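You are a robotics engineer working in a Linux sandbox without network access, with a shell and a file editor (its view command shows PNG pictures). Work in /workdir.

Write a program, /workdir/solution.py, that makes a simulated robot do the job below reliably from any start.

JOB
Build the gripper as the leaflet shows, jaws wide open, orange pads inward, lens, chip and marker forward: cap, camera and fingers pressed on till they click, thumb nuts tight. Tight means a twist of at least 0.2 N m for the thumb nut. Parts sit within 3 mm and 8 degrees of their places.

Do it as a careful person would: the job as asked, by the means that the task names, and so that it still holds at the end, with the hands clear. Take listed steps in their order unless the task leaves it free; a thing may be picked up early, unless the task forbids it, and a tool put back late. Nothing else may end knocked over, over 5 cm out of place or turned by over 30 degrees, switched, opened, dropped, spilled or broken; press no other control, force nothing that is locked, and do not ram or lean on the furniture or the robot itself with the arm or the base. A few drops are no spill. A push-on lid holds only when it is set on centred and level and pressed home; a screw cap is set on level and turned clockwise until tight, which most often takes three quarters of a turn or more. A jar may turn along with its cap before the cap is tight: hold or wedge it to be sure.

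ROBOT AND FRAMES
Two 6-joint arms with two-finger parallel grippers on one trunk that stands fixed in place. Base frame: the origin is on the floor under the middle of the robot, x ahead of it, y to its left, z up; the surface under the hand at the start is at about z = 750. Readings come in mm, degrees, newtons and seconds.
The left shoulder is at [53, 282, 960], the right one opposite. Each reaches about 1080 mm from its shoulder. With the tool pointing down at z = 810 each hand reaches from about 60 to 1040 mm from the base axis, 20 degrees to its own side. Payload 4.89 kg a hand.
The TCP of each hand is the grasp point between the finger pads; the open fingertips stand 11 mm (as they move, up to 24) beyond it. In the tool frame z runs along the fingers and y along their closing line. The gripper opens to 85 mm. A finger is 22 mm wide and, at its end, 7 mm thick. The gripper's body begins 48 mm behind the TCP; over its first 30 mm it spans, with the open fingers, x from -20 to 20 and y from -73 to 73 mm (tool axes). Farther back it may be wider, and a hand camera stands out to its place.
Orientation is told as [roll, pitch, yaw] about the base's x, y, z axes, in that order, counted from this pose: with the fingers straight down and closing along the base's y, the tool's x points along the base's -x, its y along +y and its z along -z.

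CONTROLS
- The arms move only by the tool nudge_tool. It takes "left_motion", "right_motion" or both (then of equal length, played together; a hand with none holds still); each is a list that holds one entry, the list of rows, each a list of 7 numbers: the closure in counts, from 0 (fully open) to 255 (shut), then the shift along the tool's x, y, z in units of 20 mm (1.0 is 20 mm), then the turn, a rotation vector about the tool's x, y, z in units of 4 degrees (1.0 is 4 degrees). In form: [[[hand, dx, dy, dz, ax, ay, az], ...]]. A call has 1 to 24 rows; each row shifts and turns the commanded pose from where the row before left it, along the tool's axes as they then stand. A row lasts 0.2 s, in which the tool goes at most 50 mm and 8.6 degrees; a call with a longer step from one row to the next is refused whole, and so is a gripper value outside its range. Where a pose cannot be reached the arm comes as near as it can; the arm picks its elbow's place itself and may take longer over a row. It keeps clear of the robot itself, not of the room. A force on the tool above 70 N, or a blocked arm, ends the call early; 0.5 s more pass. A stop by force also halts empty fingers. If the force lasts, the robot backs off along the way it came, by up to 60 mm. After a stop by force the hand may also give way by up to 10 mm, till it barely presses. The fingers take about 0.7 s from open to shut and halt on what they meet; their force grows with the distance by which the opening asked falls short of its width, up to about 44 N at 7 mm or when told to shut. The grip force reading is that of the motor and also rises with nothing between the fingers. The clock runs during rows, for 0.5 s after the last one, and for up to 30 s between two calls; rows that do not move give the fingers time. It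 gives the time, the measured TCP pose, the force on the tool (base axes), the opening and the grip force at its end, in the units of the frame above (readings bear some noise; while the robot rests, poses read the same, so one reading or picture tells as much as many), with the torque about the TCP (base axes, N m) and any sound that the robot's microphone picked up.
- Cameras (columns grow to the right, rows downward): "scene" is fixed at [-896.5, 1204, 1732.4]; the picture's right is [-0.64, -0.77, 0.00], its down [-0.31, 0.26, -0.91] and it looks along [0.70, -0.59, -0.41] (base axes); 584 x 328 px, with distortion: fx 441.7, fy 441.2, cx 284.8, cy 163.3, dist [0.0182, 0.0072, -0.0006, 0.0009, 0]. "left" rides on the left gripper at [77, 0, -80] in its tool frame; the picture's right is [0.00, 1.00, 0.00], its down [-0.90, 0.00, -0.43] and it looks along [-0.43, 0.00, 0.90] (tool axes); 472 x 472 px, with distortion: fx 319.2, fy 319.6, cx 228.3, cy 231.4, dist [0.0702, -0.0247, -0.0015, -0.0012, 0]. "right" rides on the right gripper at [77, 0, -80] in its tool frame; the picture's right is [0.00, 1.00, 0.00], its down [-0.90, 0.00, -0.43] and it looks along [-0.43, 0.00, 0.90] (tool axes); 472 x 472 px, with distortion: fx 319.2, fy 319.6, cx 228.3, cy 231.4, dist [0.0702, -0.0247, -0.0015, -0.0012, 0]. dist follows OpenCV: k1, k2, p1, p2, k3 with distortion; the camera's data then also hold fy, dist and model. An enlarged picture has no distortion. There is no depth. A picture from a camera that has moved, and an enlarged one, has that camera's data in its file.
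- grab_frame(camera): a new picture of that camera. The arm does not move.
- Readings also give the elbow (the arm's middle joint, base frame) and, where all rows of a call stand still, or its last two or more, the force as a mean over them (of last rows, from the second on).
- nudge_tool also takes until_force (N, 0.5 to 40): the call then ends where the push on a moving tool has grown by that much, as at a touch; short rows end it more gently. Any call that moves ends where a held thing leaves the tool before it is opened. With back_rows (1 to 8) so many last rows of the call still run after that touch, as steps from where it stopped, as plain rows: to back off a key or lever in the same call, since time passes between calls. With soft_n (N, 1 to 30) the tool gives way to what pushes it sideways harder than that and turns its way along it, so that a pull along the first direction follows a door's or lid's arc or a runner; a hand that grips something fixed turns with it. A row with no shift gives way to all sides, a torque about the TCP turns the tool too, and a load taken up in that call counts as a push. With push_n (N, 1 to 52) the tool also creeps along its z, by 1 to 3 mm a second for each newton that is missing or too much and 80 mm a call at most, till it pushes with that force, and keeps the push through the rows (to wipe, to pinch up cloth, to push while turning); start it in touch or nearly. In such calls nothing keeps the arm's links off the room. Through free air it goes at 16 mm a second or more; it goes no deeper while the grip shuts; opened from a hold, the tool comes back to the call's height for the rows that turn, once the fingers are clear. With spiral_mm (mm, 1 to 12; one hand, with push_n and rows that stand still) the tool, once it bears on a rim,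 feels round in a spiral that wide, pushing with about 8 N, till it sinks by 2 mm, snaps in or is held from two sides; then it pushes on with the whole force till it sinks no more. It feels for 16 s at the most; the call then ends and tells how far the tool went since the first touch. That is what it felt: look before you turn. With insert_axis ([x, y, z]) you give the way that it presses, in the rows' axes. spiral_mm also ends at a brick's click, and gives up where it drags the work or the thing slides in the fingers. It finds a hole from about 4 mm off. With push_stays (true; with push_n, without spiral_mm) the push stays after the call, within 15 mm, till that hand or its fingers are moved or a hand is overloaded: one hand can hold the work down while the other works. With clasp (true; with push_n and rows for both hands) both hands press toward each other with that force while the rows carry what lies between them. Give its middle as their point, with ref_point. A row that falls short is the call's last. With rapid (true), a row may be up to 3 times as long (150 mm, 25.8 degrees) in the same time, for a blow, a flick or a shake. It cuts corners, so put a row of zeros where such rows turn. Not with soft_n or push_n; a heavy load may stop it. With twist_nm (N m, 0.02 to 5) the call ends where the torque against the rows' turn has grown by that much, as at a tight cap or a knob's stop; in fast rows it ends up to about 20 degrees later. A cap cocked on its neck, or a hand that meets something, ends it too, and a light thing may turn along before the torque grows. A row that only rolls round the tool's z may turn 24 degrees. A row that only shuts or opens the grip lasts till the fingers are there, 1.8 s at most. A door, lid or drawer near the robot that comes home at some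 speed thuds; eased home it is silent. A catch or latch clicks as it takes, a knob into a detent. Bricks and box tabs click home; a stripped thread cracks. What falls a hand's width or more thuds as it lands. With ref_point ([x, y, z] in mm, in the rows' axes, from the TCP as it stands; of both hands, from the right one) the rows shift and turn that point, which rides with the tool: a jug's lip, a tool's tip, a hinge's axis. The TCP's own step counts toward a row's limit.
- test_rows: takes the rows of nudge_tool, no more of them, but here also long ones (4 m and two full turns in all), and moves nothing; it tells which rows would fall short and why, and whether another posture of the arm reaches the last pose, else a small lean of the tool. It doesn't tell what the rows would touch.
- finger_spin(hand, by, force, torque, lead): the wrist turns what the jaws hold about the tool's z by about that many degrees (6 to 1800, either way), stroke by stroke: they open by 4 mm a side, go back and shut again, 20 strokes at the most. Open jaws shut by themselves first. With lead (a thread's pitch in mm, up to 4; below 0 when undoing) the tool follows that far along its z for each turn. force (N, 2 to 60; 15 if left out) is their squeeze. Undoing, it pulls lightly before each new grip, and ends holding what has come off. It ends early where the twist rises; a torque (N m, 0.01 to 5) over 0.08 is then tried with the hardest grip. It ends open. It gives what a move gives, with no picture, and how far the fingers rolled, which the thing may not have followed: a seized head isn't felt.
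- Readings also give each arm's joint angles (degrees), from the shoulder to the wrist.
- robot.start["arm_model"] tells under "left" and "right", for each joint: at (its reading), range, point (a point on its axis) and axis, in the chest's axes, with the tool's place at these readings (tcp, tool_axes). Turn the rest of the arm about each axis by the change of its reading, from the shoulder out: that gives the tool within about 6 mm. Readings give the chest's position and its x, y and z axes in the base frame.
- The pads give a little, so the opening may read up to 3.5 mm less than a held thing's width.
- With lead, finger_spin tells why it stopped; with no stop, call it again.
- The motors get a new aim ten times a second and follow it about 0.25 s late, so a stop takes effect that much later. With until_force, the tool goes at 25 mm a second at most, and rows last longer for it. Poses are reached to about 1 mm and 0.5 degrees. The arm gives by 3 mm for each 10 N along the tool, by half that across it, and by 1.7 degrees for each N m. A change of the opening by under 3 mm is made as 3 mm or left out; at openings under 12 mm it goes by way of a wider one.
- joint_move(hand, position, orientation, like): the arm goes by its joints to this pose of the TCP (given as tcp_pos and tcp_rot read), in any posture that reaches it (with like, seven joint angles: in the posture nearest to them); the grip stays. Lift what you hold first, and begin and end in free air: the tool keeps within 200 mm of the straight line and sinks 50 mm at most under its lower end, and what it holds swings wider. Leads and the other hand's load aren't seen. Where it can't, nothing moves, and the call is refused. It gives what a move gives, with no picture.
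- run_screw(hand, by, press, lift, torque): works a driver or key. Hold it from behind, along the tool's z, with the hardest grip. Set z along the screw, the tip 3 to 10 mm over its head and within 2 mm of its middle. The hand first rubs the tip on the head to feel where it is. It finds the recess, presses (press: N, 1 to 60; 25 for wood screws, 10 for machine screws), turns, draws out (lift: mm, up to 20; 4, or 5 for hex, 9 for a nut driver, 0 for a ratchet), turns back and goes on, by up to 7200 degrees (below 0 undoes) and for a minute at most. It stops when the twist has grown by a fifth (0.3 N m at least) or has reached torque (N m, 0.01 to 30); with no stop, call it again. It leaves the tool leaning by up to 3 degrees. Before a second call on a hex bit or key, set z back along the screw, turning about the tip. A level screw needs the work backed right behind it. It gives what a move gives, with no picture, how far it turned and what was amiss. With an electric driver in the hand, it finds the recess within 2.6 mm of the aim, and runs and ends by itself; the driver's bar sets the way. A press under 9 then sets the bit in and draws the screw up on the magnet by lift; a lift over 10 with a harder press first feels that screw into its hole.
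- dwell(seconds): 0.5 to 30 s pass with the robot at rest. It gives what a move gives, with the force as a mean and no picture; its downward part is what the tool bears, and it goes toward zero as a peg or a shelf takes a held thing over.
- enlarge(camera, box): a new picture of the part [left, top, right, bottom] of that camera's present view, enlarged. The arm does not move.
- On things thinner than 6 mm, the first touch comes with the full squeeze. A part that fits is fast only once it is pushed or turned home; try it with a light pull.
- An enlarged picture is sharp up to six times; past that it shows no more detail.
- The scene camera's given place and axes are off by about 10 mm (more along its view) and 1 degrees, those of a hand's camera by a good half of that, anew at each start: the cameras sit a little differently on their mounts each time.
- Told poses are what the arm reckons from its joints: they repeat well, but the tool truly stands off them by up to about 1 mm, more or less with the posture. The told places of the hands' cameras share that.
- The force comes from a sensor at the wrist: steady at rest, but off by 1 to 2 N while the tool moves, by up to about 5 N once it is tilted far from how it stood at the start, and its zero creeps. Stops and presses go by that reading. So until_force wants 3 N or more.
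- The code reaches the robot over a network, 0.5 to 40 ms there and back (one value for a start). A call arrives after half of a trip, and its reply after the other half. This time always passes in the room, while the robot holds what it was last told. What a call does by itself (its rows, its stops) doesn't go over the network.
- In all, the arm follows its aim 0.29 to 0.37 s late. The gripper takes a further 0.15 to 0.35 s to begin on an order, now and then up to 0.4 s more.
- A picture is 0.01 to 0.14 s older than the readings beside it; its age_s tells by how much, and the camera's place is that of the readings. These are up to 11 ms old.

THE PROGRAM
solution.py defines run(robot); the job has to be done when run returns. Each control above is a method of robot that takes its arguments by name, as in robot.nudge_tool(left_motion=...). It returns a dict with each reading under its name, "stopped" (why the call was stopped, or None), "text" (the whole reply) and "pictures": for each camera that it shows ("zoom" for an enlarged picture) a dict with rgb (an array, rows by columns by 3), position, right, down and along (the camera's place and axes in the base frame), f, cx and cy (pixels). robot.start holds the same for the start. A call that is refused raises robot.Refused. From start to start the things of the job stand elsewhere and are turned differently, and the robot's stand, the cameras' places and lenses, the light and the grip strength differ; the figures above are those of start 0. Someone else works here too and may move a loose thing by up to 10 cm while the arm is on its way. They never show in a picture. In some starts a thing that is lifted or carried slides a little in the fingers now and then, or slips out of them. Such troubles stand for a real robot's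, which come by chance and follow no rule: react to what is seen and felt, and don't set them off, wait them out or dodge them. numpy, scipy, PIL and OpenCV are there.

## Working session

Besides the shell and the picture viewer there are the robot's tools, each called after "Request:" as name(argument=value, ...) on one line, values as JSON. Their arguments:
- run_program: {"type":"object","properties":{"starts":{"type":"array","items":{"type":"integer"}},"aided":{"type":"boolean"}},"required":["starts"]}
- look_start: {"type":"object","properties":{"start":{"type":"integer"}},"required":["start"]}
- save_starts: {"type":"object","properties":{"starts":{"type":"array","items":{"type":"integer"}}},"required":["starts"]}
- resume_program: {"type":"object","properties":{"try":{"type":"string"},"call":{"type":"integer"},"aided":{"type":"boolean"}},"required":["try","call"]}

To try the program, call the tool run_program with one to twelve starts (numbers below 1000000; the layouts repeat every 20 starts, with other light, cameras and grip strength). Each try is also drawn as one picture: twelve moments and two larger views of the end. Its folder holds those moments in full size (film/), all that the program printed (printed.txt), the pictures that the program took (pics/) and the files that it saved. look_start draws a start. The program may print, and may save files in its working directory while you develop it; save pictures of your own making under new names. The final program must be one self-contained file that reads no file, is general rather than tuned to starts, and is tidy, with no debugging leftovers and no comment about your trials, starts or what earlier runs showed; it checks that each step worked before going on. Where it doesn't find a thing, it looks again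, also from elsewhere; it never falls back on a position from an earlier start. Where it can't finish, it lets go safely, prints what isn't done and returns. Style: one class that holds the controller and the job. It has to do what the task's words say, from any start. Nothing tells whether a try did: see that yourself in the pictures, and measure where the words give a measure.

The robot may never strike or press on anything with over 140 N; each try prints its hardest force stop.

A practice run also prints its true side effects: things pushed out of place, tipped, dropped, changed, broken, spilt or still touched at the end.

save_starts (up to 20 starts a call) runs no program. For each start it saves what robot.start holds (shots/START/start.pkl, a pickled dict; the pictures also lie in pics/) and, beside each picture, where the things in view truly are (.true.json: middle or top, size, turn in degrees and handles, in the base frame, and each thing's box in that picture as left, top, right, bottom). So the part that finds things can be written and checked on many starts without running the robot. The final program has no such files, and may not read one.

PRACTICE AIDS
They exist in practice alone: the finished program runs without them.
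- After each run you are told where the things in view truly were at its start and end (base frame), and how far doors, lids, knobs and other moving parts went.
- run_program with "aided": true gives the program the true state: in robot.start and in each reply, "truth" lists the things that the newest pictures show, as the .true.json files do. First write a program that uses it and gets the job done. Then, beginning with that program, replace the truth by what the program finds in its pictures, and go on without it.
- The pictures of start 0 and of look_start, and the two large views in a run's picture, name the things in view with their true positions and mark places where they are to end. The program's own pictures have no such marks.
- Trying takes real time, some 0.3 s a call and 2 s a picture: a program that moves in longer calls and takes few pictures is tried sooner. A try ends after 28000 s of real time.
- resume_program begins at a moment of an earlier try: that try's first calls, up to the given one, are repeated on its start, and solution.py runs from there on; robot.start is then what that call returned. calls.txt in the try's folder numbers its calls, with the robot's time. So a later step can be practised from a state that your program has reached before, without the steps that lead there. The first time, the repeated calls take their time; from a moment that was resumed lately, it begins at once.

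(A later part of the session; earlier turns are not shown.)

```bash
cd /workdir && ls -la . src dev && wc -l src/*.py
```

```text
.:
total 144
drwxr-xr-x  9 agent agent  4096 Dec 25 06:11 .
drwxr-xr-x 22 root  root   4096 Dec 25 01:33 ..
drwxr-xr-x  2 agent agent  4096 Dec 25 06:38 dev
drwxr-xr-x  2 agent agent  4096 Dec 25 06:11 old016
drwxr-xr-x  2 agent agent  4096 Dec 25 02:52 pics
drwxr-xr-x 58 agent agent  4096 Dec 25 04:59 runs
drwxr-xr-x 22 agent agent  4096 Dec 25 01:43 shots
-rw-r--r--  1 agent agent 99659 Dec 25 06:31 solution.py
drwxr-xr-x  2 agent agent  4096 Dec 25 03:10 src
drwxr-xr-x  3 agent agent  4096 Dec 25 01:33 start0

dev:
total 500
drwxr-xr-x 2 agent agent  4096 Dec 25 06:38 .
drwxr-xr-x 9 agent agent  4096 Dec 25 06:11 ..
-rw-r--r-- 1 agent agent   474 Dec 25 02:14 b1.pkl
-rw-r--r-- 1 agent agent  8921 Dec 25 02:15 b2.pkl
-rw-r--r-- 1 agent agent  9017 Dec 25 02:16 b3.pkl
-rw-r--r-- 1 agent agent  2036 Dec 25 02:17 ba.py
-rw-r--r-- 1 agent agent  2729 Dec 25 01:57 base.py
-rw-r--r-- 1 agent agent   285 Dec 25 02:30 build.py
-rw-r--r-- 1 agent agent   807 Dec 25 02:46 c1.py
-rw-r--r-- 1 agent agent   382 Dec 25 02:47 c2.py
-rw-r--r-- 1 agent agent  1103 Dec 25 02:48 c3.py
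-rw-r--r-- 1 agent agent  2058 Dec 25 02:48 c4.py
-rw-r--r-- 1 agent agent   988 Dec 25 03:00 c5.py
-rw-r--r-- 1 agent agent 14657 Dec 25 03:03 cal.pkl
-rw-r--r-- 1 agent agent  1505 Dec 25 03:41 cl.py
-rw-r--r-- 1 agent agent   278 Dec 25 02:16 corr1l.pkl
-rw-r--r-- 1 agent agent   278 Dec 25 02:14 corr1r.pkl
-rw-r--r-- 1 agent agent  1129 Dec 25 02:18 corrs.pkl
-rw-r--r-- 1 agent agent  5930 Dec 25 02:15 devfit.py
-rw-r--r-- 1 agent agent   577 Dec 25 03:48 ed.py
-rw-r--r-- 1 agent agent  1433 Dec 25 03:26 fr.py
-rw-r--r-- 1 agent agent 14095 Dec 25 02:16 geom.py
-rw-r--r-- 1 agent agent  1752 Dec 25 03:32 h_data.py
-rw-r--r-- 1 agent agent   644 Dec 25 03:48 h_steps.py
-rw-r--r-- 1 agent agent  1991 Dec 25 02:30 h_survey.py
-rw-r--r-- 1 agent agent  1083 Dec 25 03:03 l1.py
-rw-r--r-- 1 agent agent   392 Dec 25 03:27 ld9.py
-rw-r--r-- 1 agent agent 32314 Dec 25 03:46 m1.pkl
-rw-r--r-- 1 agent agent   713 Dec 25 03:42 m1.py
-rw-r--r-- 1 agent agent  1059 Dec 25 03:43 m2.py
-rw-r--r-- 1 agent agent  2293 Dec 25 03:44 m3.py
-rw-r--r-- 1 agent agent   776 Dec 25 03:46 m4.py
-rw-r--r-- 1 agent agent   501 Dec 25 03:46 m5.py
-rw-r--r-- 1 agent agent   684 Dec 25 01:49 mont.py
-rw-r--r-- 1 agent agent   585 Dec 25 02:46 mos.py
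-rw-r--r-- 1 agent agent  3096 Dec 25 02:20 p1.pkl
-rw-r--r-- 1 agent agent  1792 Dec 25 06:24 p1.py
-rw-r--r-- 1 agent agent   737 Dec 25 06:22 p2.py
-rw-r--r-- 1 agent agent   947 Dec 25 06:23 p3.py
-rw-r--r-- 1 agent agent   188 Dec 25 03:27 par.sh
-rw-r--r-- 1 agent agent  2488 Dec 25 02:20 pm.py
-rw-r--r-- 1 agent agent   938 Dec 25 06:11 r1.py
-rw-r--r-- 1 agent agent  2916 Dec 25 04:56 rec.py
-rw-r--r-- 1 agent agent   714 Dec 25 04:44 replay.py
-rw-r--r-- 1 agent agent  1318 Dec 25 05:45 rerun.py
-rw-r--r-- 1 agent agent  1620 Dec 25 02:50 s1.py
-rw-r--r-- 1 agent agent  1669 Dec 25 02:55 s2.py
-rw-r--r-- 1 agent agent  1999 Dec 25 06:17 s3.py
-rw-r--r-- 1 agent agent   557 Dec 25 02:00 sm.py
-rw-r--r-- 1 agent agent  1644 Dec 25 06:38 snap.py
-rw-r--r-- 1 agent agent 99659 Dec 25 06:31 sol.py
-rw-r--r-- 1 agent agent   575 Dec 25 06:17 st1.py
-rw-r--r-- 1 agent agent   836 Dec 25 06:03 st2.py
-rw-r--r-- 1 agent agent   690 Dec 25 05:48 stat.py
-rw-r--r-- 1 agent agent   939 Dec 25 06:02 t1.py
-rw-r--r-- 1 agent agent  1034 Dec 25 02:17 t2.py
-rw-r--r-- 1 agent agent  1411 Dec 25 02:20 t3.py
-rw-r--r-- 1 agent agent   472 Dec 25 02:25 t4.py
-rw-r--r-- 1 agent agent  1969 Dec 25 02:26 t5.py
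-rw-r--r-- 1 agent agent  4018 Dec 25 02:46 tools.py
-rw-r--r-- 1 agent agent 47608 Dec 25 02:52 truth.pkl
-rw-r--r-- 1 agent agent  1043 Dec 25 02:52 tt.py
-rw-r--r-- 1 agent agent   865 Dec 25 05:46 txt.py
-rw-r--r-- 1 agent agent   130 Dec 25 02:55 v1.py
-rw-r--r-- 1 agent agent   756 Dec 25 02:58 v2.py
-rw-r--r-- 1 agent agent   242 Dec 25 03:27 v3.py
-rw-r--r-- 1 agent agent  1468 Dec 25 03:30 v4.py
-rw-r--r-- 1 agent agent  1735 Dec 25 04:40 v5.py
-rw-r--r-- 1 agent agent   566 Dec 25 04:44 v6.py
-rw-r--r-- 1 agent agent  1982 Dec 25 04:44 v7.py
-rw-r--r-- 1 agent agent   702 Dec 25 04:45 v8.py
-rw-r--r-- 1 agent agent  1716 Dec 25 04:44 vn.py

src:
total 120
drwxr-xr-x 2 agent agent  4096 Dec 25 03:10 .
drwxr-xr-x 9 agent agent  4096 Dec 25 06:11 ..
-rw-r--r-- 1 agent agent 11130 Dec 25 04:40 a_geom.py
-rw-r--r-- 1 agent agent 11100 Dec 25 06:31 b_parts.py
-rw-r--r-- 1 agent agent  9419 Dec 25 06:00 c_vision.py
-rw-r--r-- 1 agent agent 17118 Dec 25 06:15 c_vision2.py
-rw-r--r-- 1 agent agent 13307 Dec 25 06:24 d_robot.py
-rw-r--r-- 1 agent agent 37585 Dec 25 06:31 e_job.py
  256 src/a_geom.py
  224 src/b_parts.py
  167 src/c_vision.py
  298 src/c_vision2.py
  265 src/d_robot.py
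  635 src/e_job.py
 1845 total
```

```bash
cd /workdir && cat src/e_job.py | head -520
```

```text
    def close_views(self, hand, point, radius):
        """Three near pictures of a point: one from above and two from the sides."""
        arm, rays = self.arms[hand], np.array([(-0.12, 0, 1), (-0.5, 0.42, 1), (-0.5, -0.42, 1)])
        roll = self.posture(hand, arm.aim)[0]
        handy = sorted((upright(point, yaw) for yaw in range(0, 360, 20)), key=lambda turn: abs(self.posture(hand, turn)[0] - 0.7 * roll))
        for spread, height, turn in product((1, 0.5), (190, 240, 300), handy):
            tools = [turn @ pose(-height * ray * (spread, spread, 1) - arm.mount[:3, 3]) for ray in rays]
            if all(self.free(hand, tool, 20 * spread) for tool in tools):
                views = []
                for tool in tools:
                    self.travel(hand, tool)
                    views.append(self.look(hand, point, radius))
                return views
        raise RuntimeError('there is no room to look from near')

    # -------------------------------------------------------------- surveying the table

    def survey(self):
        """Looks over the table, from other places each time, for the body, the mats and the loose parts."""
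        squares = self.scan()
        views = [view for square in squares for view in (square.wide, square.sharp)]
        if self.calibrated:
            self.follow_body(squares, views)
        else:
            self.calibrate(squares, views)
        self.find_mats(squares, views)
        self.take_stock(squares, views)

    def scan(self):
        """Pictures of the whole table from above: for each square a wide one and a sharp one."""
        squares, variant = [], self.scans
        self.scans += 1
        for hand, side, places in (('right', -1, ((500, -450), (740, -450), (740, -225), (500, -225))),
                                   ('left', 1, ((500, 450), (740, 450), (740, 225), (740, 0), (500, 0), (500, 225)))):
            self.take_turn(hand)
            ways = [upright((0, 0, 0), side * yaw) @ turned('y', 13) for yaw in np.roll((90, 50, 130), -variant)]
            for place in np.add(places, 35 * np.sin([1.6 * variant, 2.4 * variant])):
                tools = [pose(np.r_[place, height] - apply(way, MOUNT[:3, 3])) @ way for height in (1230, 1170) for way in ways]
                for tool in [tool for tool in tools if self.free(hand, tool, 15)][:1]:
                    self.travel(hand, tool)
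                    squares.append(Record(place=place, wide=self.look(hand), sharp=self.look(hand, (*place, TABLE + 10), 165)))
        return squares

    def calibrate(self, squares, views):
        """Finds the leaflet's board and the body, and on the body how the two cameras truly sit."""
        front = []
        for y in 110, 0, -110:
            self.travel('left', upright((520, y, 1150), 0) @ turned('y', -15))
            front.append(self.look('left'))
        for hand, arm in self.arms.items():
            arm.white = table_colour([square.sharp for square in squares if square.sharp.hand == hand])
        for view in views:
            view.white = self.arms[view.hand].white
        self.fixtures = leaflet_board(front)
        body = self.built['body'] = body_among(squares)
        found = {hand: self.calibrate_on(hand, body) for hand in HANDS}
        centre = np.r_[np.mean([one.place[:2, 3] for one in found.values()], axis=0), TABLE]
        body.place = pose(centre, found['left'].place[:3, :3])
        for hand, arm in self.arms.items():
            arm.mount, arm.shift = found[hand].mount, centre - found[hand].place[:3, 3]
            arm.bias, arm.aim = arm.bias - arm.shift, pose(arm.shift) @ arm.aim
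        for view in views + front:
            view.pose = pose(self.arms[view.hand].shift) @ view.tool @ self.arms[view.hand].mount
        self.fixtures, self.calibrated = leaflet_board(front), True

    def calibrate_on(self, hand, body):
        """A camera's pose on its hand and the body's place, from pictures of the body all round."""
        side, centre = 1 if hand == 'left' else -1, middle_of(body)
        self.take_turn(hand)
        views = []
        for yaw, tilt in (130, 0), (90, 10), (60, 22), (10, -18), (0, 0), (-50, -15):
            for away, less in product((220, 260, 300), (1, 0.5, 0)):
                turn = upright((0, 0, 0), side * yaw) @ turned('y', tilt * less)
                tool = pose(centre - apply(turn @ MOUNT, away * UP)) @ turn
                if self.free(hand, tool, 35):
                    self.travel(hand, tool)
                    views.append(self.look(hand, centre, 100))
                    break
        found = calibration(views, body.form, body.place) if len(views) > 3 else None
        if not found or found.score < 0.45:
            raise RuntimeError('the %s camera could not be calibrated on the body' % hand)
        return found

    def move_built(self, place):
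        """Takes the body, with all that is built on it, to stand at a place."""
        moved = place @ inverse(self.built['body'].place)
        for thing in self.built.values():
            thing.place = moved @ thing.place

    def follow_body(self, squares, views):
        """Finds the body again, as it may have been moved."""
        body = self.built['body']
        parts = [part for part in self.built.values() if part is not body]

        def fitted(place):
            self.move_built(place)
            return refine(sharpest(views, middle_of(body)), body.form, place, (4, 3, 2, 1.2, 0.7, 0.4), parts,
                          trust=(10, 10, 0.3, 0.1, 0.1, 10), play=0.4, limit=1200)

        fits = [fitted(body.place)]
        if fits[0].score < 0.5:
            rough = body_among(squares).place
            fits += [fitted(rough @ half) for half in HALVES]
        self.note('body again', [round(f.score, 2) for f in fits], change(body.place, max(fits, key=lambda fit: fit.score).place))
        self.move_built(max(fits, key=lambda fit: fit.score).place)

    def find_mats(self, squares, views):
        plans = [ground_plan(square.wide, (*square.place, TABLE + 8), 330) for square in squares if 150 < abs(square.place[1]) < 300]
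        mats = []
        for fit in find('mat', plans, views, tries=8) + self.named('mat'):
            if fit.merit > 0.35 and all(overlap(fit, mat) < 0.05 for mat in mats):
                mats.append(fit)
        if len(mats) < 2:
            raise RuntimeError('the mats are not in sight')
        self.fixtures = [thing for thing in self.fixtures if thing.name != 'mat'] + mats

    def likelihood(self, point):
        """How likely a part is to lie at a point: less so far from the mats."""
        beyond = min(np.abs(apply(inverse(mat.place), point)[:2]).max() for mat in self.named('mat')) - 150
        return 1 / (1 + (max(0, beyond) / 150) ** 2)

    def take_stock(self, squares, views):
        """Finds the parts that are not yet built in, and the camera's stand. Weak finds and unknown spots are kept as leads."""
        plans = [ground_plan(square.sharp, (*square.place, TABLE + 15), 175) for square in squares]
        mats, fits = self.named('mat'), []
        wanted = self.wanted() + Counter(stand=1 - len(self.named('stand')))
        for name in sorted(wanted, key=lambda name: -kind(name).form.radius):
            taken = [fit for fit in fits if fit.merit > 0.4] + [self.built['body']] + self.named('leaflet')
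            fits += find(name, plans, views, mats, tries=4 + 4 * wanted[name], taken=taken, wanted=wanted[name])
        self.loose, self.leads = [], []
        for fit in fits:
            fit.merit *= self.likelihood(middle_of(fit))
        for fit in sorted(fits, key=lambda fit: -fit.merit * fit.form.radius ** 0.3):
            others = [thing for thing in self.hiders() if thing.name not in ('stand', 'rails')]
            same = [other for other in self.leads + self.named('stand') if other.name == fit.name]
            if fit.merit < 0.06 or any(overlap(fit, other) > 0.4 for other in others + same):
                continue
            if wanted[fit.name] > 0 and fit.merit > 0.28:
                wanted[fit.name] -= 1
                (self.fixtures if fit.name == 'stand' else self.loose).append(fit)
            else:
                self.leads.append(fit)
        for card in self.named('tile') + self.named('card'):
            rails = Record(name='rails', form=rails_shape(), place=card.place)
            if angle(card.place[:3, 2], UP) < 10 and all(overlap(rails, other) < 0.1 for other in self.named('rails')):
                self.fixtures.append(rails)
        known = [thing for thing in self.hiders() if getattr(thing, 'merit', 1) > 0.35]
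        self.strays = strays(views, known, mats, (640, 0), (310, 650))
        for stray in self.strays:
            stray.merit *= self.likelihood(stray.point)
        self.note('stock', ' '.join('%s%.0f' % (t.name[:3], 100 * t.merit) for t in self.loose), '|', [(*s.point[:2].astype(int).tolist(), round(float(s.merit), 2)) for s in self.strays if s.merit > 0.3])

    def wanted(self):
        return Counter(todo.name for todo in STEPS if todo.label not in self.built)

    # -------------------------------------------------------------- finding one part

    def candidates(self, name):
        """Where a part of a kind may be, the likeliest first: the parts that were found, then leads and unknown spots."""
        form, mats = kind(name).form, self.named('mat')
        spots = [Record(name=name, form=form, place=rested(form, pose(stray.point), mats), merit=stray.merit / 2) for stray in self.strays]
        leads = []
        for lead in sorted([lead for lead in self.leads if lead.name == name] + spots, key=lambda lead: self.failures(lead) - lead.merit):
            if all(overlap(lead, other) < 0.3 for other in leads + self.named(name)):
                leads.append(lead)
        return sorted(self.named(name), key=lambda part: (self.failures(part), angle(part.place[:3, 2], UP) // 30, -part.merit)) + leads[:6]

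    def failures(self, part):
        """How often a part has been looked for in vain at its place."""
        return sum(other.name == part.name and overlap(other, part) > 0.3 for other in self.refuted)

    def inspect(self, hand, part):
        """A loose part as it is seen from near, or None if it is not there."""
        name, point, mats = part.name, middle_of(part), self.named('mat')
        radius = max(50, part.form.radius + 25)
        views = self.close_views(hand, point, radius)
        doubles = [other for other in self.loose + self.named('stand') if overlap(part, other) > 0.4]
        hiders = [other for other in self.hiders() if all(other is not double for double in doubles)]
        floor = mats if overlap(part, self.built['body']) < 0.5 else None

        def fitted(place):
            return appraised(views, name, place, (2, 1.2, 0.8, 0.4, 0.25, 0.2), hiders, floor, trust=(4, 10))

        fits = find(name, [ground_plan(views[0], point, radius + 20)], views, mats, 25, 10, hiders)
        best = best_of(fitted(fit.place) for fit in fits[:3] + [part])
        first = best.merit
        for _ in range(2):
            if best.merit < 0.5 and part.form.radius < 30:
                best = best_of([best, fitted(tried_out(name, views, middle_of(best), mats, hiders).place)])
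        others = [fitted(best.place @ slip) for slip in LOOK_ALIKES.get(name, [])]
        best = best_of([best] + others)
        self.note('inspect', name, part.merit, first, best.merit, [round(f.merit, 2) for f in others], middle_of(best), angle(best.place[:3, 2], UP), 'floor', height_over_floor(apply(best.place, best.form.edges.point), mats), views=views, items=[best])
        return best if best.merit > 0.34 else None

    def on_body(self, todo):
        """The part for a step, as a list, if it has fallen on the body or was left unfinished in its seat."""
        body, hiders = self.built['body'], self.hiders()
        views = self.close_views(self.hand_for(body), apply(body.place, 50 * UP), 110)
        self.see_carrier(views, todo)
        plans = [ground_plan(views[0], apply(body.place, (level + 8) * UP), 130, TABLE + level) for level in (18, 46, 64)]
        places = [fit.place for fit in find(todo.name, plans, views, None, tries=30, hiders=hiders)[:5]]
        places += [lifted(self.seat(todo), height) for height in np.arange(0, todo.entry + 2, 4)]
        fits = [appraised(views, todo.name, place, (2.5, 1.5, 1, 0.6, 0.3), hiders, trust=(5, 10)) for place in places]
        twins = [part for part in self.built.values() if part.name == todo.name]
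        fits = [fit for fit in fits if all(np.linalg.norm(middle_of(fit) - middle_of(twin)) > 8 for twin in twins)]
        self.note('on body', [round(f.merit, 2) for f in fits], middle_of(best_of(fits)), views=views, items=[best_of(fits)])
        return [fit for fit in [best_of(fits)] if fit.merit > 0.3]

    def locate(self, todo, part=None):
        """A loose part for a step, seen from near, and the hand on its side: the one that is given, else the likeliest."""
        name = todo.name
        mislaid = not part and self.scans > 1 and len(self.named(name)) < self.wanted()[name]
        for part in [part] if part else (self.on_body(todo) if mislaid else []) + self.candidates(name):
            hand = self.hand_for(part)
            self.set_jaws(hand, 85)
            found, sure = self.inspect(hand, part), part.merit > 0.45 and not self.failures(part)
            self.loose = [other for other in self.loose if other is not part]
            if found:
                self.take_for(found)
                return found, hand
            self.refuted.append(part)
            if sure:
                raise RuntimeError('a %s is no longer where it was' % name)
        raise RuntimeError('no %s is in sight' % name)

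    def take_for(self, part):
        """Enters a part that has been seen from near, in place of whatever else it had been taken for."""
        def other(thing):
            return overlap(part, thing) < 0.4 or thing.name != part.name and thing.merit > 0.45

        self.loose = [thing for thing in self.loose if other(thing)] + [part]
        self.fixtures = [thing for thing in self.fixtures if thing.name != 'stand' or other(thing)]
        self.strays = [stray for stray in self.strays if np.linalg.norm(stray.point - middle_of(part)) > 20]

    # -------------------------------------------------------------- planning

    def effort(self, hand, tool):
        """How awkward a pose is for the arm, counting the troubles that were met there."""
        troubles = sum(np.linalg.norm((tool - other)[:3, 3]) < 12 and np.sum(tool[:3, :3] * other[:3, :3]) > 2.93 for other in self.shunned)
        return (tilt_of(tool) / 40) ** 2 + (self.posture(hand, tool)[0] / 150) ** 2 + troubles

    def easiest(self, hand, tools, width, things):
        """Of the poses for a grasp, the one that suits the arm and leaves the hand most room, or None."""
        best, points = None, hand_points(round(width))[0]
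        for effort, tool in sorted(((self.effort(hand, tool), tool) for tool in tools), key=lambda pair: pair[0]):
< truncated lines 247-278 >
...e in places) if tilt_of(tool) < 62 and abs(tool[2, 1]) < 0.75]
            if picks and fits_hand(part.name, grasp):
                pick = self.easiest(hand, picks, grasp.width, things)
                put = pick and self.easiest(hand, puts, grasp.width, things)
                if put and (not best or grasp.cost + pick.cost + put.cost < best.cost):
                    best = Record(grasp=grasp, pick=pick, put=put, cost=grasp.cost + pick.cost + put.cost, final=lean < 10)
        return best

    def seat(self, todo):
        return self.built[todo.carrier].place @ todo.seat

    def resting_places(self, hand, part, up, mat):
        """Poses over free spots of a mat in which a part has one of its ways up.

        A part on its side is laid with its top toward the arm, and a squat one may be let go a little higher.
        """
        others = np.vstack([apply(thing.place, thing.form.edges.point[::5]) for thing in self.hiders(part)]
                           + [stray.point for stray in self.strays if stray.merit > 0.3])
        reach = 95 - 0.6 * part.form.radius
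        spots = apply(mat.place, [(x, y, 8) for x, y in product(np.linspace(-reach, reach, 7), repeat=2)])
        room = cKDTree(others[:, :2]).query(spots[:, :2])[0] - part.form.radius
        appeal = np.minimum(room, 60) - 0.05 * np.linalg.norm(spots - middle_of(part), axis=1) - 0.05 * np.abs(spots[:, 0] - 600)
        lying, height = aligning(up, UP) @ pose(-part.form.middle), 7 if kind(part.name).round and up[2] else 2
        chosen, places = [], []
        for spot, free in zip(spots[np.argsort(-appeal)], room[np.argsort(-appeal)]):
            if len(chosen) < 3 and free > 8 and all(np.linalg.norm(spot - other) > 60 for other in chosen):
                chosen.append(spot)
                toward = np.degrees(np.arctan2(*(self.arms[hand].base - spot)[1::-1]) - np.arctan2(*lying[1::-1, 2]))
                yaws = range(0, 360, 45) if up[2] or part.place[2, 2] < -0.5 else (toward - 30, toward, toward + 30)
                places += [lifted(rested(part.form, pose(spot) @ turned('z', yaw) @ lying, [mat]), height) for yaw in yaws]
        return places

    def plan(self, hand, part, todo, moves):
        """The next move for a part: to its seat if a good grasp serves, else to a mat, upright or as it lies, to be gripped anew.

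        The more such moves it has behind it, the less another is liked; the fourth goes to the other mat.
        """
        seat = lifted(self.seat(todo), todo.early)
        best = self.transfer(hand, part, [seat @ same for same in kind(part.name).symmetries], 5)
        side = np.array(max(SIDES, key=lambda way: self.lying(part)[2, :3] @ way), float)
        mats = sorted(self.named('mat'), key=lambda mat: np.linalg.norm(middle_of(mat) - middle_of(part)), reverse=moves == 3)
        for detour, up, mat in (4, UP, mats[0]), (11, side, mats[0]), (14, UP, mats[1]), (18, side, mats[1]):
            detour *= 1 + 2 * moves
            if not best or best.cost > detour:
                plan = self.transfer(hand, part, self.resting_places(hand, part, up, mat), 62)
                if plan and (not best or plan.cost + detour < best.cost):
                    best, best.cost = plan, plan.cost + detour
        if not best:
            self.refuted.append(part)
            raise RuntimeError('no grasp of the %s is free' % part.name)
        return best

    # -------------------------------------------------------------- handling

    def grip(self, hand, part, plan):
        """Grips a part as planned, after a last look at it."""
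        arm, grasp = self.arms[hand], plan.grasp
        self.travel(hand, drawn_back(plan.pick.tool, 45))
        view = self.look(hand, middle_of(part), max(35, part.form.radius + 10))
        fit = appraised([view], part.name, part.place, (1.2, 0.6, 0.3, 0.2), self.hiders(part), trust=(1.2, 1.2, 0.4, 0.5, 0.5, 1.5))
        self.note('pregrasp', round(fit.merit, 2), change(part.place, fit.place, part.form.middle), views=[view], items=[fit])
        if fit.merit < 0.2:
            raise RuntimeError('the %s has been moved' % part.name)
        tool = pose(middle_of(fit) - middle_of(part)) @ plan.pick.tool
        self.set_jaws(hand, plan.pick.opening)
        self.move(hand, drawn_back(tool, 25), rest=0)
        if not self.move(hand, tool, pace=5, until_force=6) and gap(self.tool(hand), tool)[0] > 2.5:
            raise RuntimeError('the fingers met something on their way to the %s' % part.name)
        self.set_jaws(hand, grasp.width - 8)
        self.note('  grip', self.width(hand), grasp.width, self.reply[hand + '_finger_force'], self.reply[hand + '_ft_force'], change(tool, self.tool(hand)))
        if not -4 < self.width(hand) - grasp.width < 2.5:
            self.set_jaws(hand, plan.pick.opening)
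            raise RuntimeError('the fingers missed the %s' % part.name)
        self.loose = [other for other in self.loose if other is not part]
        arm.load = Record(name=part.name, form=part.form, place=inverse(grasp.tool), width=self.width(hand), origin=[tool])

    def holds(self, hand):
        load = self.arms[hand].load
        return load is not None and self.width(hand) > load.width - min(4, load.width / 2)

    def held(self, hand):
        """The part in the hand, as a thing."""
        load = self.arms[hand].load
        return Record(name=load.name, form=load.form, place=self.tool(hand) @ load.place, merit=1)

    def carry(self, hand, *goals, **options):
        """A move with a part in the hand that has to arrive."""
        if not self.move(hand, *goals, **options) or not self.holds(hand):
            raise RuntimeError('the %s was stopped or lost on its way: %s' % (self.arms[hand].load.name, self.reply['stopped']))

    def lift(self, hand):
        self.carry(hand, lifted(self.arms[hand].aim, 38), pace=5, until_force=14)

    def see_load(self, hand, view):
        """Puts right where the part sits in the hand, from a picture. One that seems well off may have slid in the fingers."""
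        load = self.arms[hand].load
        was = view.tool @ load.place

        def fitted(place, widths, trust):
            return appraised([view], load.name, place, widths + (1.2, 0.6, 0.3, 0.2), self.things(),
                             trust=trust, play=0.01, frame=view.tool, limit=600)

        fit = fitted(was, (2,), (2, 0.4, 0.6, 0.8, 4, 0.8))
        if fit.merit < 0.3 or gap(was, fit.place, load.form.middle)[0] > 1.7:
            self.note('  load?', round(fit.merit, 2), change(load.place, inverse(view.tool) @ fit.place, load.form.middle))
            fit.merit -= 0.03
            fit = best_of([fit] + [fitted(lifted(was, -slide), (3, 2), (2, 0.4, 3, 0.8, 10, 0.8)) for slide in (2, 6)])
        self.note('  load', round(fit.merit, 2), change(load.place, inverse(view.tool) @ fit.place, load.form.middle), views=[view], items=[fit])
        if fit.merit < 0.15:
            raise RuntimeError('the %s is not where it was gripped' % load.name)
        load.place = inverse(view.tool) @ fit.place

    def let_go(self, hand, opening):
        """Opens the fingers a little and draws them back; the part that they held, where it was left."""
        arm, part = self.arms[hand], self.held(hand)
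        self.set_jaws(hand, opening)
        arm.load = None
        self.move(hand, drawn_back(arm.aim, 15), drawn_back(arm.aim, 50), pace=15)
        return part

    def put_down(self, hand, put):
        """Lowers the held part on a mat as planned, allowing for how it sits in the hand, and lets it go."""
        load = self.arms[hand].load
        goal = put.tool @ load.place
        self.lift(hand)
        self.travel(hand, lifted(put.tool, 30))
        self.see_load(hand, self.look(hand, middle_of(self.held(hand)), load.form.radius + 15))
        tool = nearest(load.name, goal, put.tool @ load.place) @ inverse(load.place)
        for height, pace, force in (18, 5, 8), (4, 5, 5), (-11, 2, 3):
            if not self.move(hand, lifted(tool, height), pace=pace, until_force=force, rest=0):
                break
        self.note('  put', change(tool, self.tool(hand)), bool(self.reply['stopped']), self.reply[hand + '_ft_force'])
        self.loose.append(self.let_go(hand, put.opening))
        return self.loose[-1]

    def see_carrier(self, views, todo, hiders=()):
        """Puts right the places of the body and of the part that carries a seat, from pictures."""
        body, carrier = self.built['body'], self.built[todo.carrier]
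        fit = refine(views, body.form, body.place, (2, 1.5, 0.8, 0.4, 0.2), self.hiders(body) + list(hiders),
                     trust=(2, 2, 0.5, 0.15, 0.15, 0.5), play=0.05, limit=2500)
        self.note('  base', round(fit.score, 2), change(body.place, fit.place, (0, 0, 50)), views=views, items=[Record(form=body.form, place=fit.place)])
        if fit.score < 0.3:
            raise RuntimeError('the body is not where it was')
        self.move_built(fit.place)
        if carrier is not body:
            fit = refine(views, carrier.form, carrier.place, (1.5, 1, 0.6, 0.3, 0.2), self.hiders(carrier) + list(hiders),
                         trust=(1.5, 1.5, 0.1, 0.3, 0.3, 1.5), play=0.05, limit=1200)
            self.note('  carrier', round(fit.score, 2), change(carrier.place, fit.place), views=views, items=[Record(form=carrier.form, place=fit.place)])
            carrier.place = fit.place

    def home(self, hand, todo):
        """The tool's pose with the held part in its seat."""
        return nearest(todo.name, self.seat(todo), self.held(hand).place) @ inverse(self.arms[hand].load.place)

    def above_home(self, hand, todo):
        return (self.tool(hand) - self.home(hand, todo))[2, 3]

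    def line_up(self, hand, todo, height):
        """Brings the held part to a height straight over its seat."""
        for _ in range(3):
            held = self.held(hand)
            view = self.look(hand, (middle_of(held) + self.seat(todo)[:3, 3]) / 2, max(55, held.form.radius + 20))
            self.see_carrier([view], todo, [held])
            self.see_load(hand, view)
            goal = lifted(self.home(hand, todo), height)
            self.note('  correct', change(view.tool, goal))
            if tilt_of(goal) > 15 or room_for(self.home(hand, todo), self.width(hand), self.things()) < -1 - todo.early:
                raise RuntimeError('the %s has shifted too far in the fingers' % todo.name)
            self.carry(hand, goal, pace=5, until_force=8)
            if max(gap(view.tool, goal)) < 2.5:
                return

    def lower_in(self, hand, todo, put):
        """Sets the held part into its seat, as far as it goes lightly."""
        arm, hover = self.arms[hand], todo.entry + 6
        start = lifted(put.tool, hover - todo.early)
        self.travel(hand, next((lifted(start, up) for up in range(10, 90, 10) if self.free(hand, lifted(start, up), 10)), lifted(start, 90)))
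        self.carry(hand, start, pace=6, until_force=6)
        for spiral in 2.5, 2.5, 4:
            self.line_up(hand, todo, hover)
            home = self.home(hand, todo)
            self.move(hand, lifted(home, todo.early or -2), pace=3, until_force=6, rest=0)
            self.note('  down', round(self.above_home(hand, todo), 2), bool(self.reply['stopped']), self.reply[hand + '_ft_force'])
            if self.holds(hand) and self.above_home(hand, todo) > todo.short + 1.5:
                self.wait(hand, push_n=10, spiral_mm=spiral, insert_axis=(-UP @ arm.aim[:3, :3]).tolist())
                self.note('  spiral', change(home, self.tool(hand)), self.reply['stopped'], self.reply.get('heard'), self.reply[hand + '_ft_force'])
            if not self.holds(hand):
                raise RuntimeError('the %s slipped out of the fingers' % todo.label)
            if self.clicked or self.above_home(hand, todo) < todo.short + 2:
                return
            self.carry(hand, lifted(home, hover), pace=6, until_force=14)
        raise RuntimeError('the %s does not go in' % todo.label)

    def press_home(self, hand, todo):
        """Presses the held part down, harder and harder, until it clicks. Without a click it has to stand a light pull."""
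        self.set_jaws(hand, 0)
        for force in 15, 22, 30, 38, 45:
            if not self.clicked:
                self.wait(hand, 5, push_n=force)
                self.note('  press', force, self.above_home(hand, todo), self.reply['stopped'], self.reply[hand + '_ft_force'], self.reply.get('heard'))
        self.wait(hand, 6, push_n=2)
        self.note('  eased', self.above_home(hand, todo), self.reply[hand + '_ft_force'], self.clicked)
        if not self.clicked and self.move(hand, lifted(self.arms[hand].aim, 5), pace=1, until_force=6):
            raise RuntimeError('the %s does not click in' % todo.label)

    def twist(self, hand):
        """The torque that the tool bears against a clockwise turn, read at rest."""
        self.wait(hand)
        return -self.reply[hand + '_moment'][2]

    def screw_down(self, hand, todo):
        """Turns the held nut down its stud, stroke by stroke, until it stands the twist that counts as tight."""
        arm, width, turned_by = self.arms[hand], self.arms[hand].load.width, 0
        top = np.r_[self.seat(todo)[:2, 3], self.tool(hand)[2, 3]]
        for _ in range(16):
            before = self.posture(hand, arm.aim)[0]
            running = self.roll(hand, max(10, 155 - before), push_n=4, twist_nm=0.12)
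            turned_by += self.posture(hand, arm.aim)[0] - before
            self.note('  run', turned_by, self.tool(hand)[:3, 3] - top, running, self.reply[hand + '_moment'], self.reply[hand + '_ft_force'], self.width(hand))
            if not self.holds(hand):
                raise RuntimeError('the %s slipped out of the fingers' % todo.label)
            self.set_jaws(hand, width + 8)
            level = aligning(arm.aim[:3, 2], -UP) @ arm.aim
            self.move(hand, pose(top - UP * min(turned_by / 360, 6), level[:3, :3]))
            self.roll(hand, -155 - self.posture(hand, arm.aim)[0])
            if not running and self.tighten(hand):
                return
            self.set_jaws(hand, width - 8)
        raise RuntimeError('the %s does not get tight' % todo.label)

    def tighten(self, hand):
        """Grips the nut hard and turns it slowly until the twist rises; whether it then stands well over 0.2 N m."""
        slack = self.twist(hand)
        self.set_jaws(hand, 0)
        if self.roll(hand, 90, 4, twist_nm=0.28):
            return False
        for _ in range(5):
            self.note('  tighten', slack, self.reply[hand + '_moment'], self.posture(hand, self.arms[hand].aim)[0], self.reply[hand + '_finger_force'], self.reply.get('heard'))
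            if self.twist(hand) - slack > 0.25:
                self.note('  TIGHT', slack, self.reply[hand + '_moment'])
                return True
            self.roll(hand, 2)
        return False
```

```bash
cd /workdir && sed -n 244,282p src/e_job.py; echo .......; sed -n 520,640p src/e_job.py
```

```text
        """Of the poses for a grasp, the one that suits the arm and leaves the hand most room, or None."""
        best, points = None, hand_points(round(width))[0]
        for effort, tool in sorted(((self.effort(hand, tool), tool) for tool in tools), key=lambda pair: pair[0]):
            if best and effort >= best.cost:
                break
            if (self.reaches(hand, tool) and self.reaches(hand, drawn_back(tool, 45))
                    and height_over_floor(apply(tool, points), self.named('mat')) > 0.9 and room_for(tool, width, things) > 1):
                for opening in width + 11, width + 6:
                    room = min(room_for(drawn_back(tool, back), opening, things) for back in (0, 20, 45))
                    cost = effort + (opening < width + 11) + 0.8 * max(0, 4 - room) ** 2
                    if room > 1 and (not best or cost < best.cost):
                        best = Record(tool=tool, opening=opening, cost=cost)
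        return best

    @staticmethod
    def lying(part):
        """A part's place as it is to be gripped: level if it nearly is, and a round part with its y level."""
        place, middle = part.place, middle_of(part)
        for way in np.vstack([place[:3, :3].T, -place[:3, :3].T]):
            if angle(way, UP) < 3:
                place = pose(middle) @ aligning(way, UP) @ pose(-middle) @ place
        if kind(part.name).round and 1 < angle(place[:3, 2], UP) < 179:
            level = unit(np.cross(UP, place[:3, 2]))
            place = pose(place[:3, 3], np.c_[np.cross(level, place[:3, 2]), level, place[:3, 2]])
        return place

    def transfer(self, hand, part, goals, lean):
        """The best grasp that serves where a part lies and at one of the goals, leaning there by no more than so much."""
        things, best = self.things(part), None
        places = [self.lying(part) @ same for same in kind(part.name).symmetries]
        for grasp in grasps(part.name):
            if best and grasp.cost >= best.cost:
                break
            puts = [tool for tool in (goal @ grasp.tool for goal in goals) if tilt_of(tool) < lean]
            picks = puts and [tool for tool in (place @ grasp.tool for place in places) if tilt_of(tool) < 62 and abs(tool[2, 1]) < 0.75]
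            if picks and fits_hand(part.name, grasp):
                pick = self.easiest(hand, picks, grasp.width, things)
                put = pick and self.easiest(hand, puts, grasp.width, things)
                if put and (not best or grasp.cost + pick.cost + put.cost < best.cost):
.......
        return False

    # -------------------------------------------------------------- the job

    def in_seat(self, todo, part):
        off, turn = mismatch(part.name, part.place, self.seat(todo))
        return off < 2.5 and turn < 6

    def insert(self, hand, todo, put):
        """Puts the held part in its seat, unless it is there already, makes it fast and lets it go."""
        self.clicked = False
        if not self.in_seat(todo, self.held(hand)):
            self.lift(hand)
            self.lower_in(hand, todo, put)
        if todo.click:
            self.press_home(hand, todo)
        if todo.name == 'nut':
            self.screw_down(hand, todo)
        part = self.built[todo.label] = self.let_go(hand, put.opening)
        part.place = nearest(part.name, self.seat(todo), part.place)

    def build_in(self, todo):
        """Takes a loose part to its seat, by way of a mat where it has to be gripped anew; the hand that did it."""
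        part = None
        for moves in range(6):
            part, hand = self.locate(todo, part)
            plan = self.plan(hand, part, todo, moves)
            self.note('plan', hand, plan.final, 'cost', plan.grasp.cost, plan.pick.cost, plan.put.cost, 'tilt', tilt_of(plan.pick.tool), tilt_of(plan.put.tool), 'w', plan.grasp.width, plan.pick.opening)
            self.shunned += [plan.pick.tool, plan.put.tool]
            self.grip(hand, part, plan)
            part = self.insert(hand, todo, plan.put) if plan.final else self.put_down(hand, plan.put)
            del self.shunned[-2:]
            if plan.final:
                return hand
        raise RuntimeError('no grasp of the %s serves at its seat' % todo.label)

    def seen_in_seat(self, todo, views):
        """Whether pictures show a part that has been built in where it belongs."""
        part = self.built[todo.label]
        part.place = nearest(part.name, self.seat(todo), part.place)
        fit = appraised(views, part.name, part.place, (2, 1.2, 0.6, 0.3, 0.2), self.hiders(part), trust=(3, 4), play=0.1, limit=1000)
        body = self.built['body'].place
        self.note('CHECK', todo.label, round(fit.merit, 2), change(inverse(body) @ nearest(part.name, self.seat(todo), fit.place), inverse(body) @ fit.place, part.form.middle), views=views, items=[fit])
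        return fit.merit > 0.25 and self.in_seat(todo, fit)

    def check(self, hand, todo):
        """Looks at a part in its seat from near. If it does not sit right, it counts as loose again."""
        part = self.built[todo.label]
        views = self.close_views(hand, middle_of(part), max(55, part.form.radius + 20))
        self.see_carrier(views, todo)
        if not self.seen_in_seat(todo, views):
            del self.built[todo.label]
            raise RuntimeError('the %s does not sit right' % todo.label)
        self.done.add(todo.label)

    def clear(self, hand):
        """Parks a hand. What it still holds goes back to where it was taken or, failing that, is set down where it is."""
        arm = self.arms[hand]
        self.wait(hand, 5)
        if self.holds(hand):
            if arm.load.origin and self.move(hand, lifted(arm.aim, 40), pace=5, until_force=14):
                self.travel(hand, lifted(arm.load.origin.pop(), 30))
            self.move(hand, lifted(arm.aim, TABLE - arm.aim[2, 3]), pace=3, until_force=4)
            self.loose.append(self.let_go(hand, arm.load.width + 8))
        elif arm.aim[2, 3] < TABLE + 200:
            self.note('  clear', hand, arm.load and 'DROPPED ' + arm.load.name, arm.aim[:3, 3])
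            self.move(hand, drawn_back(arm.aim, 50), pace=15)
        arm.load = None
        self.park(hand)

    def install(self, todo):
        """Builds one part in and checks it. After a trouble it clears the hands and looks over the table anew."""
        for _ in range(8):
            try:
                if not self.oriented:
                    for hand in HANDS:
                        self.clear(hand)
                    self.survey()
                    self.oriented = True
                if todo.label in self.built:
                    self.check(self.hand_for(self.built[todo.label]), todo)
                else:
                    self.check(self.build_in(todo), todo)
                return True
            except self.troubles as trouble:
                print('Trouble with the %s: %s' % (todo.label, trouble))
                self.note('TROUBLE', repr(trouble))
                self.oriented = False
        return False

    def review(self):
        """Looks over the finished gripper; a part on its outside that seems amiss has to be checked again."""
        body = self.built['body']
        views = self.close_views(self.hand_for(body), apply(body.place, 75 * UP), 115)
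        self.see_carrier(views, STEPS[0])
        self.done -= {todo.label for todo in STEPS if todo.name in EXPOSED and not self.seen_in_seat(todo, views)}

    def finish(self, action, *arguments):
        """One of the last actions, whose trouble is told but does not keep the others from being done."""
        try:
            action(*arguments)
        except self.troubles as trouble:
            print('Trouble at the end: %s' % trouble)

    def build(self):
        if all(self.install(todo) for todo in STEPS):
            self.finish(self.review)
            all(todo.label in self.done or self.install(todo) for todo in STEPS)
        for hand in HANDS * 2:
            self.finish(self.clear, hand)
        missing = [todo.label for todo in STEPS if todo.label not in self.done]
        print('Not done: %s.' % ', '.join(missing) if missing else 'The gripper is built.')


def run(robot):
    Assembler(robot).build()
```

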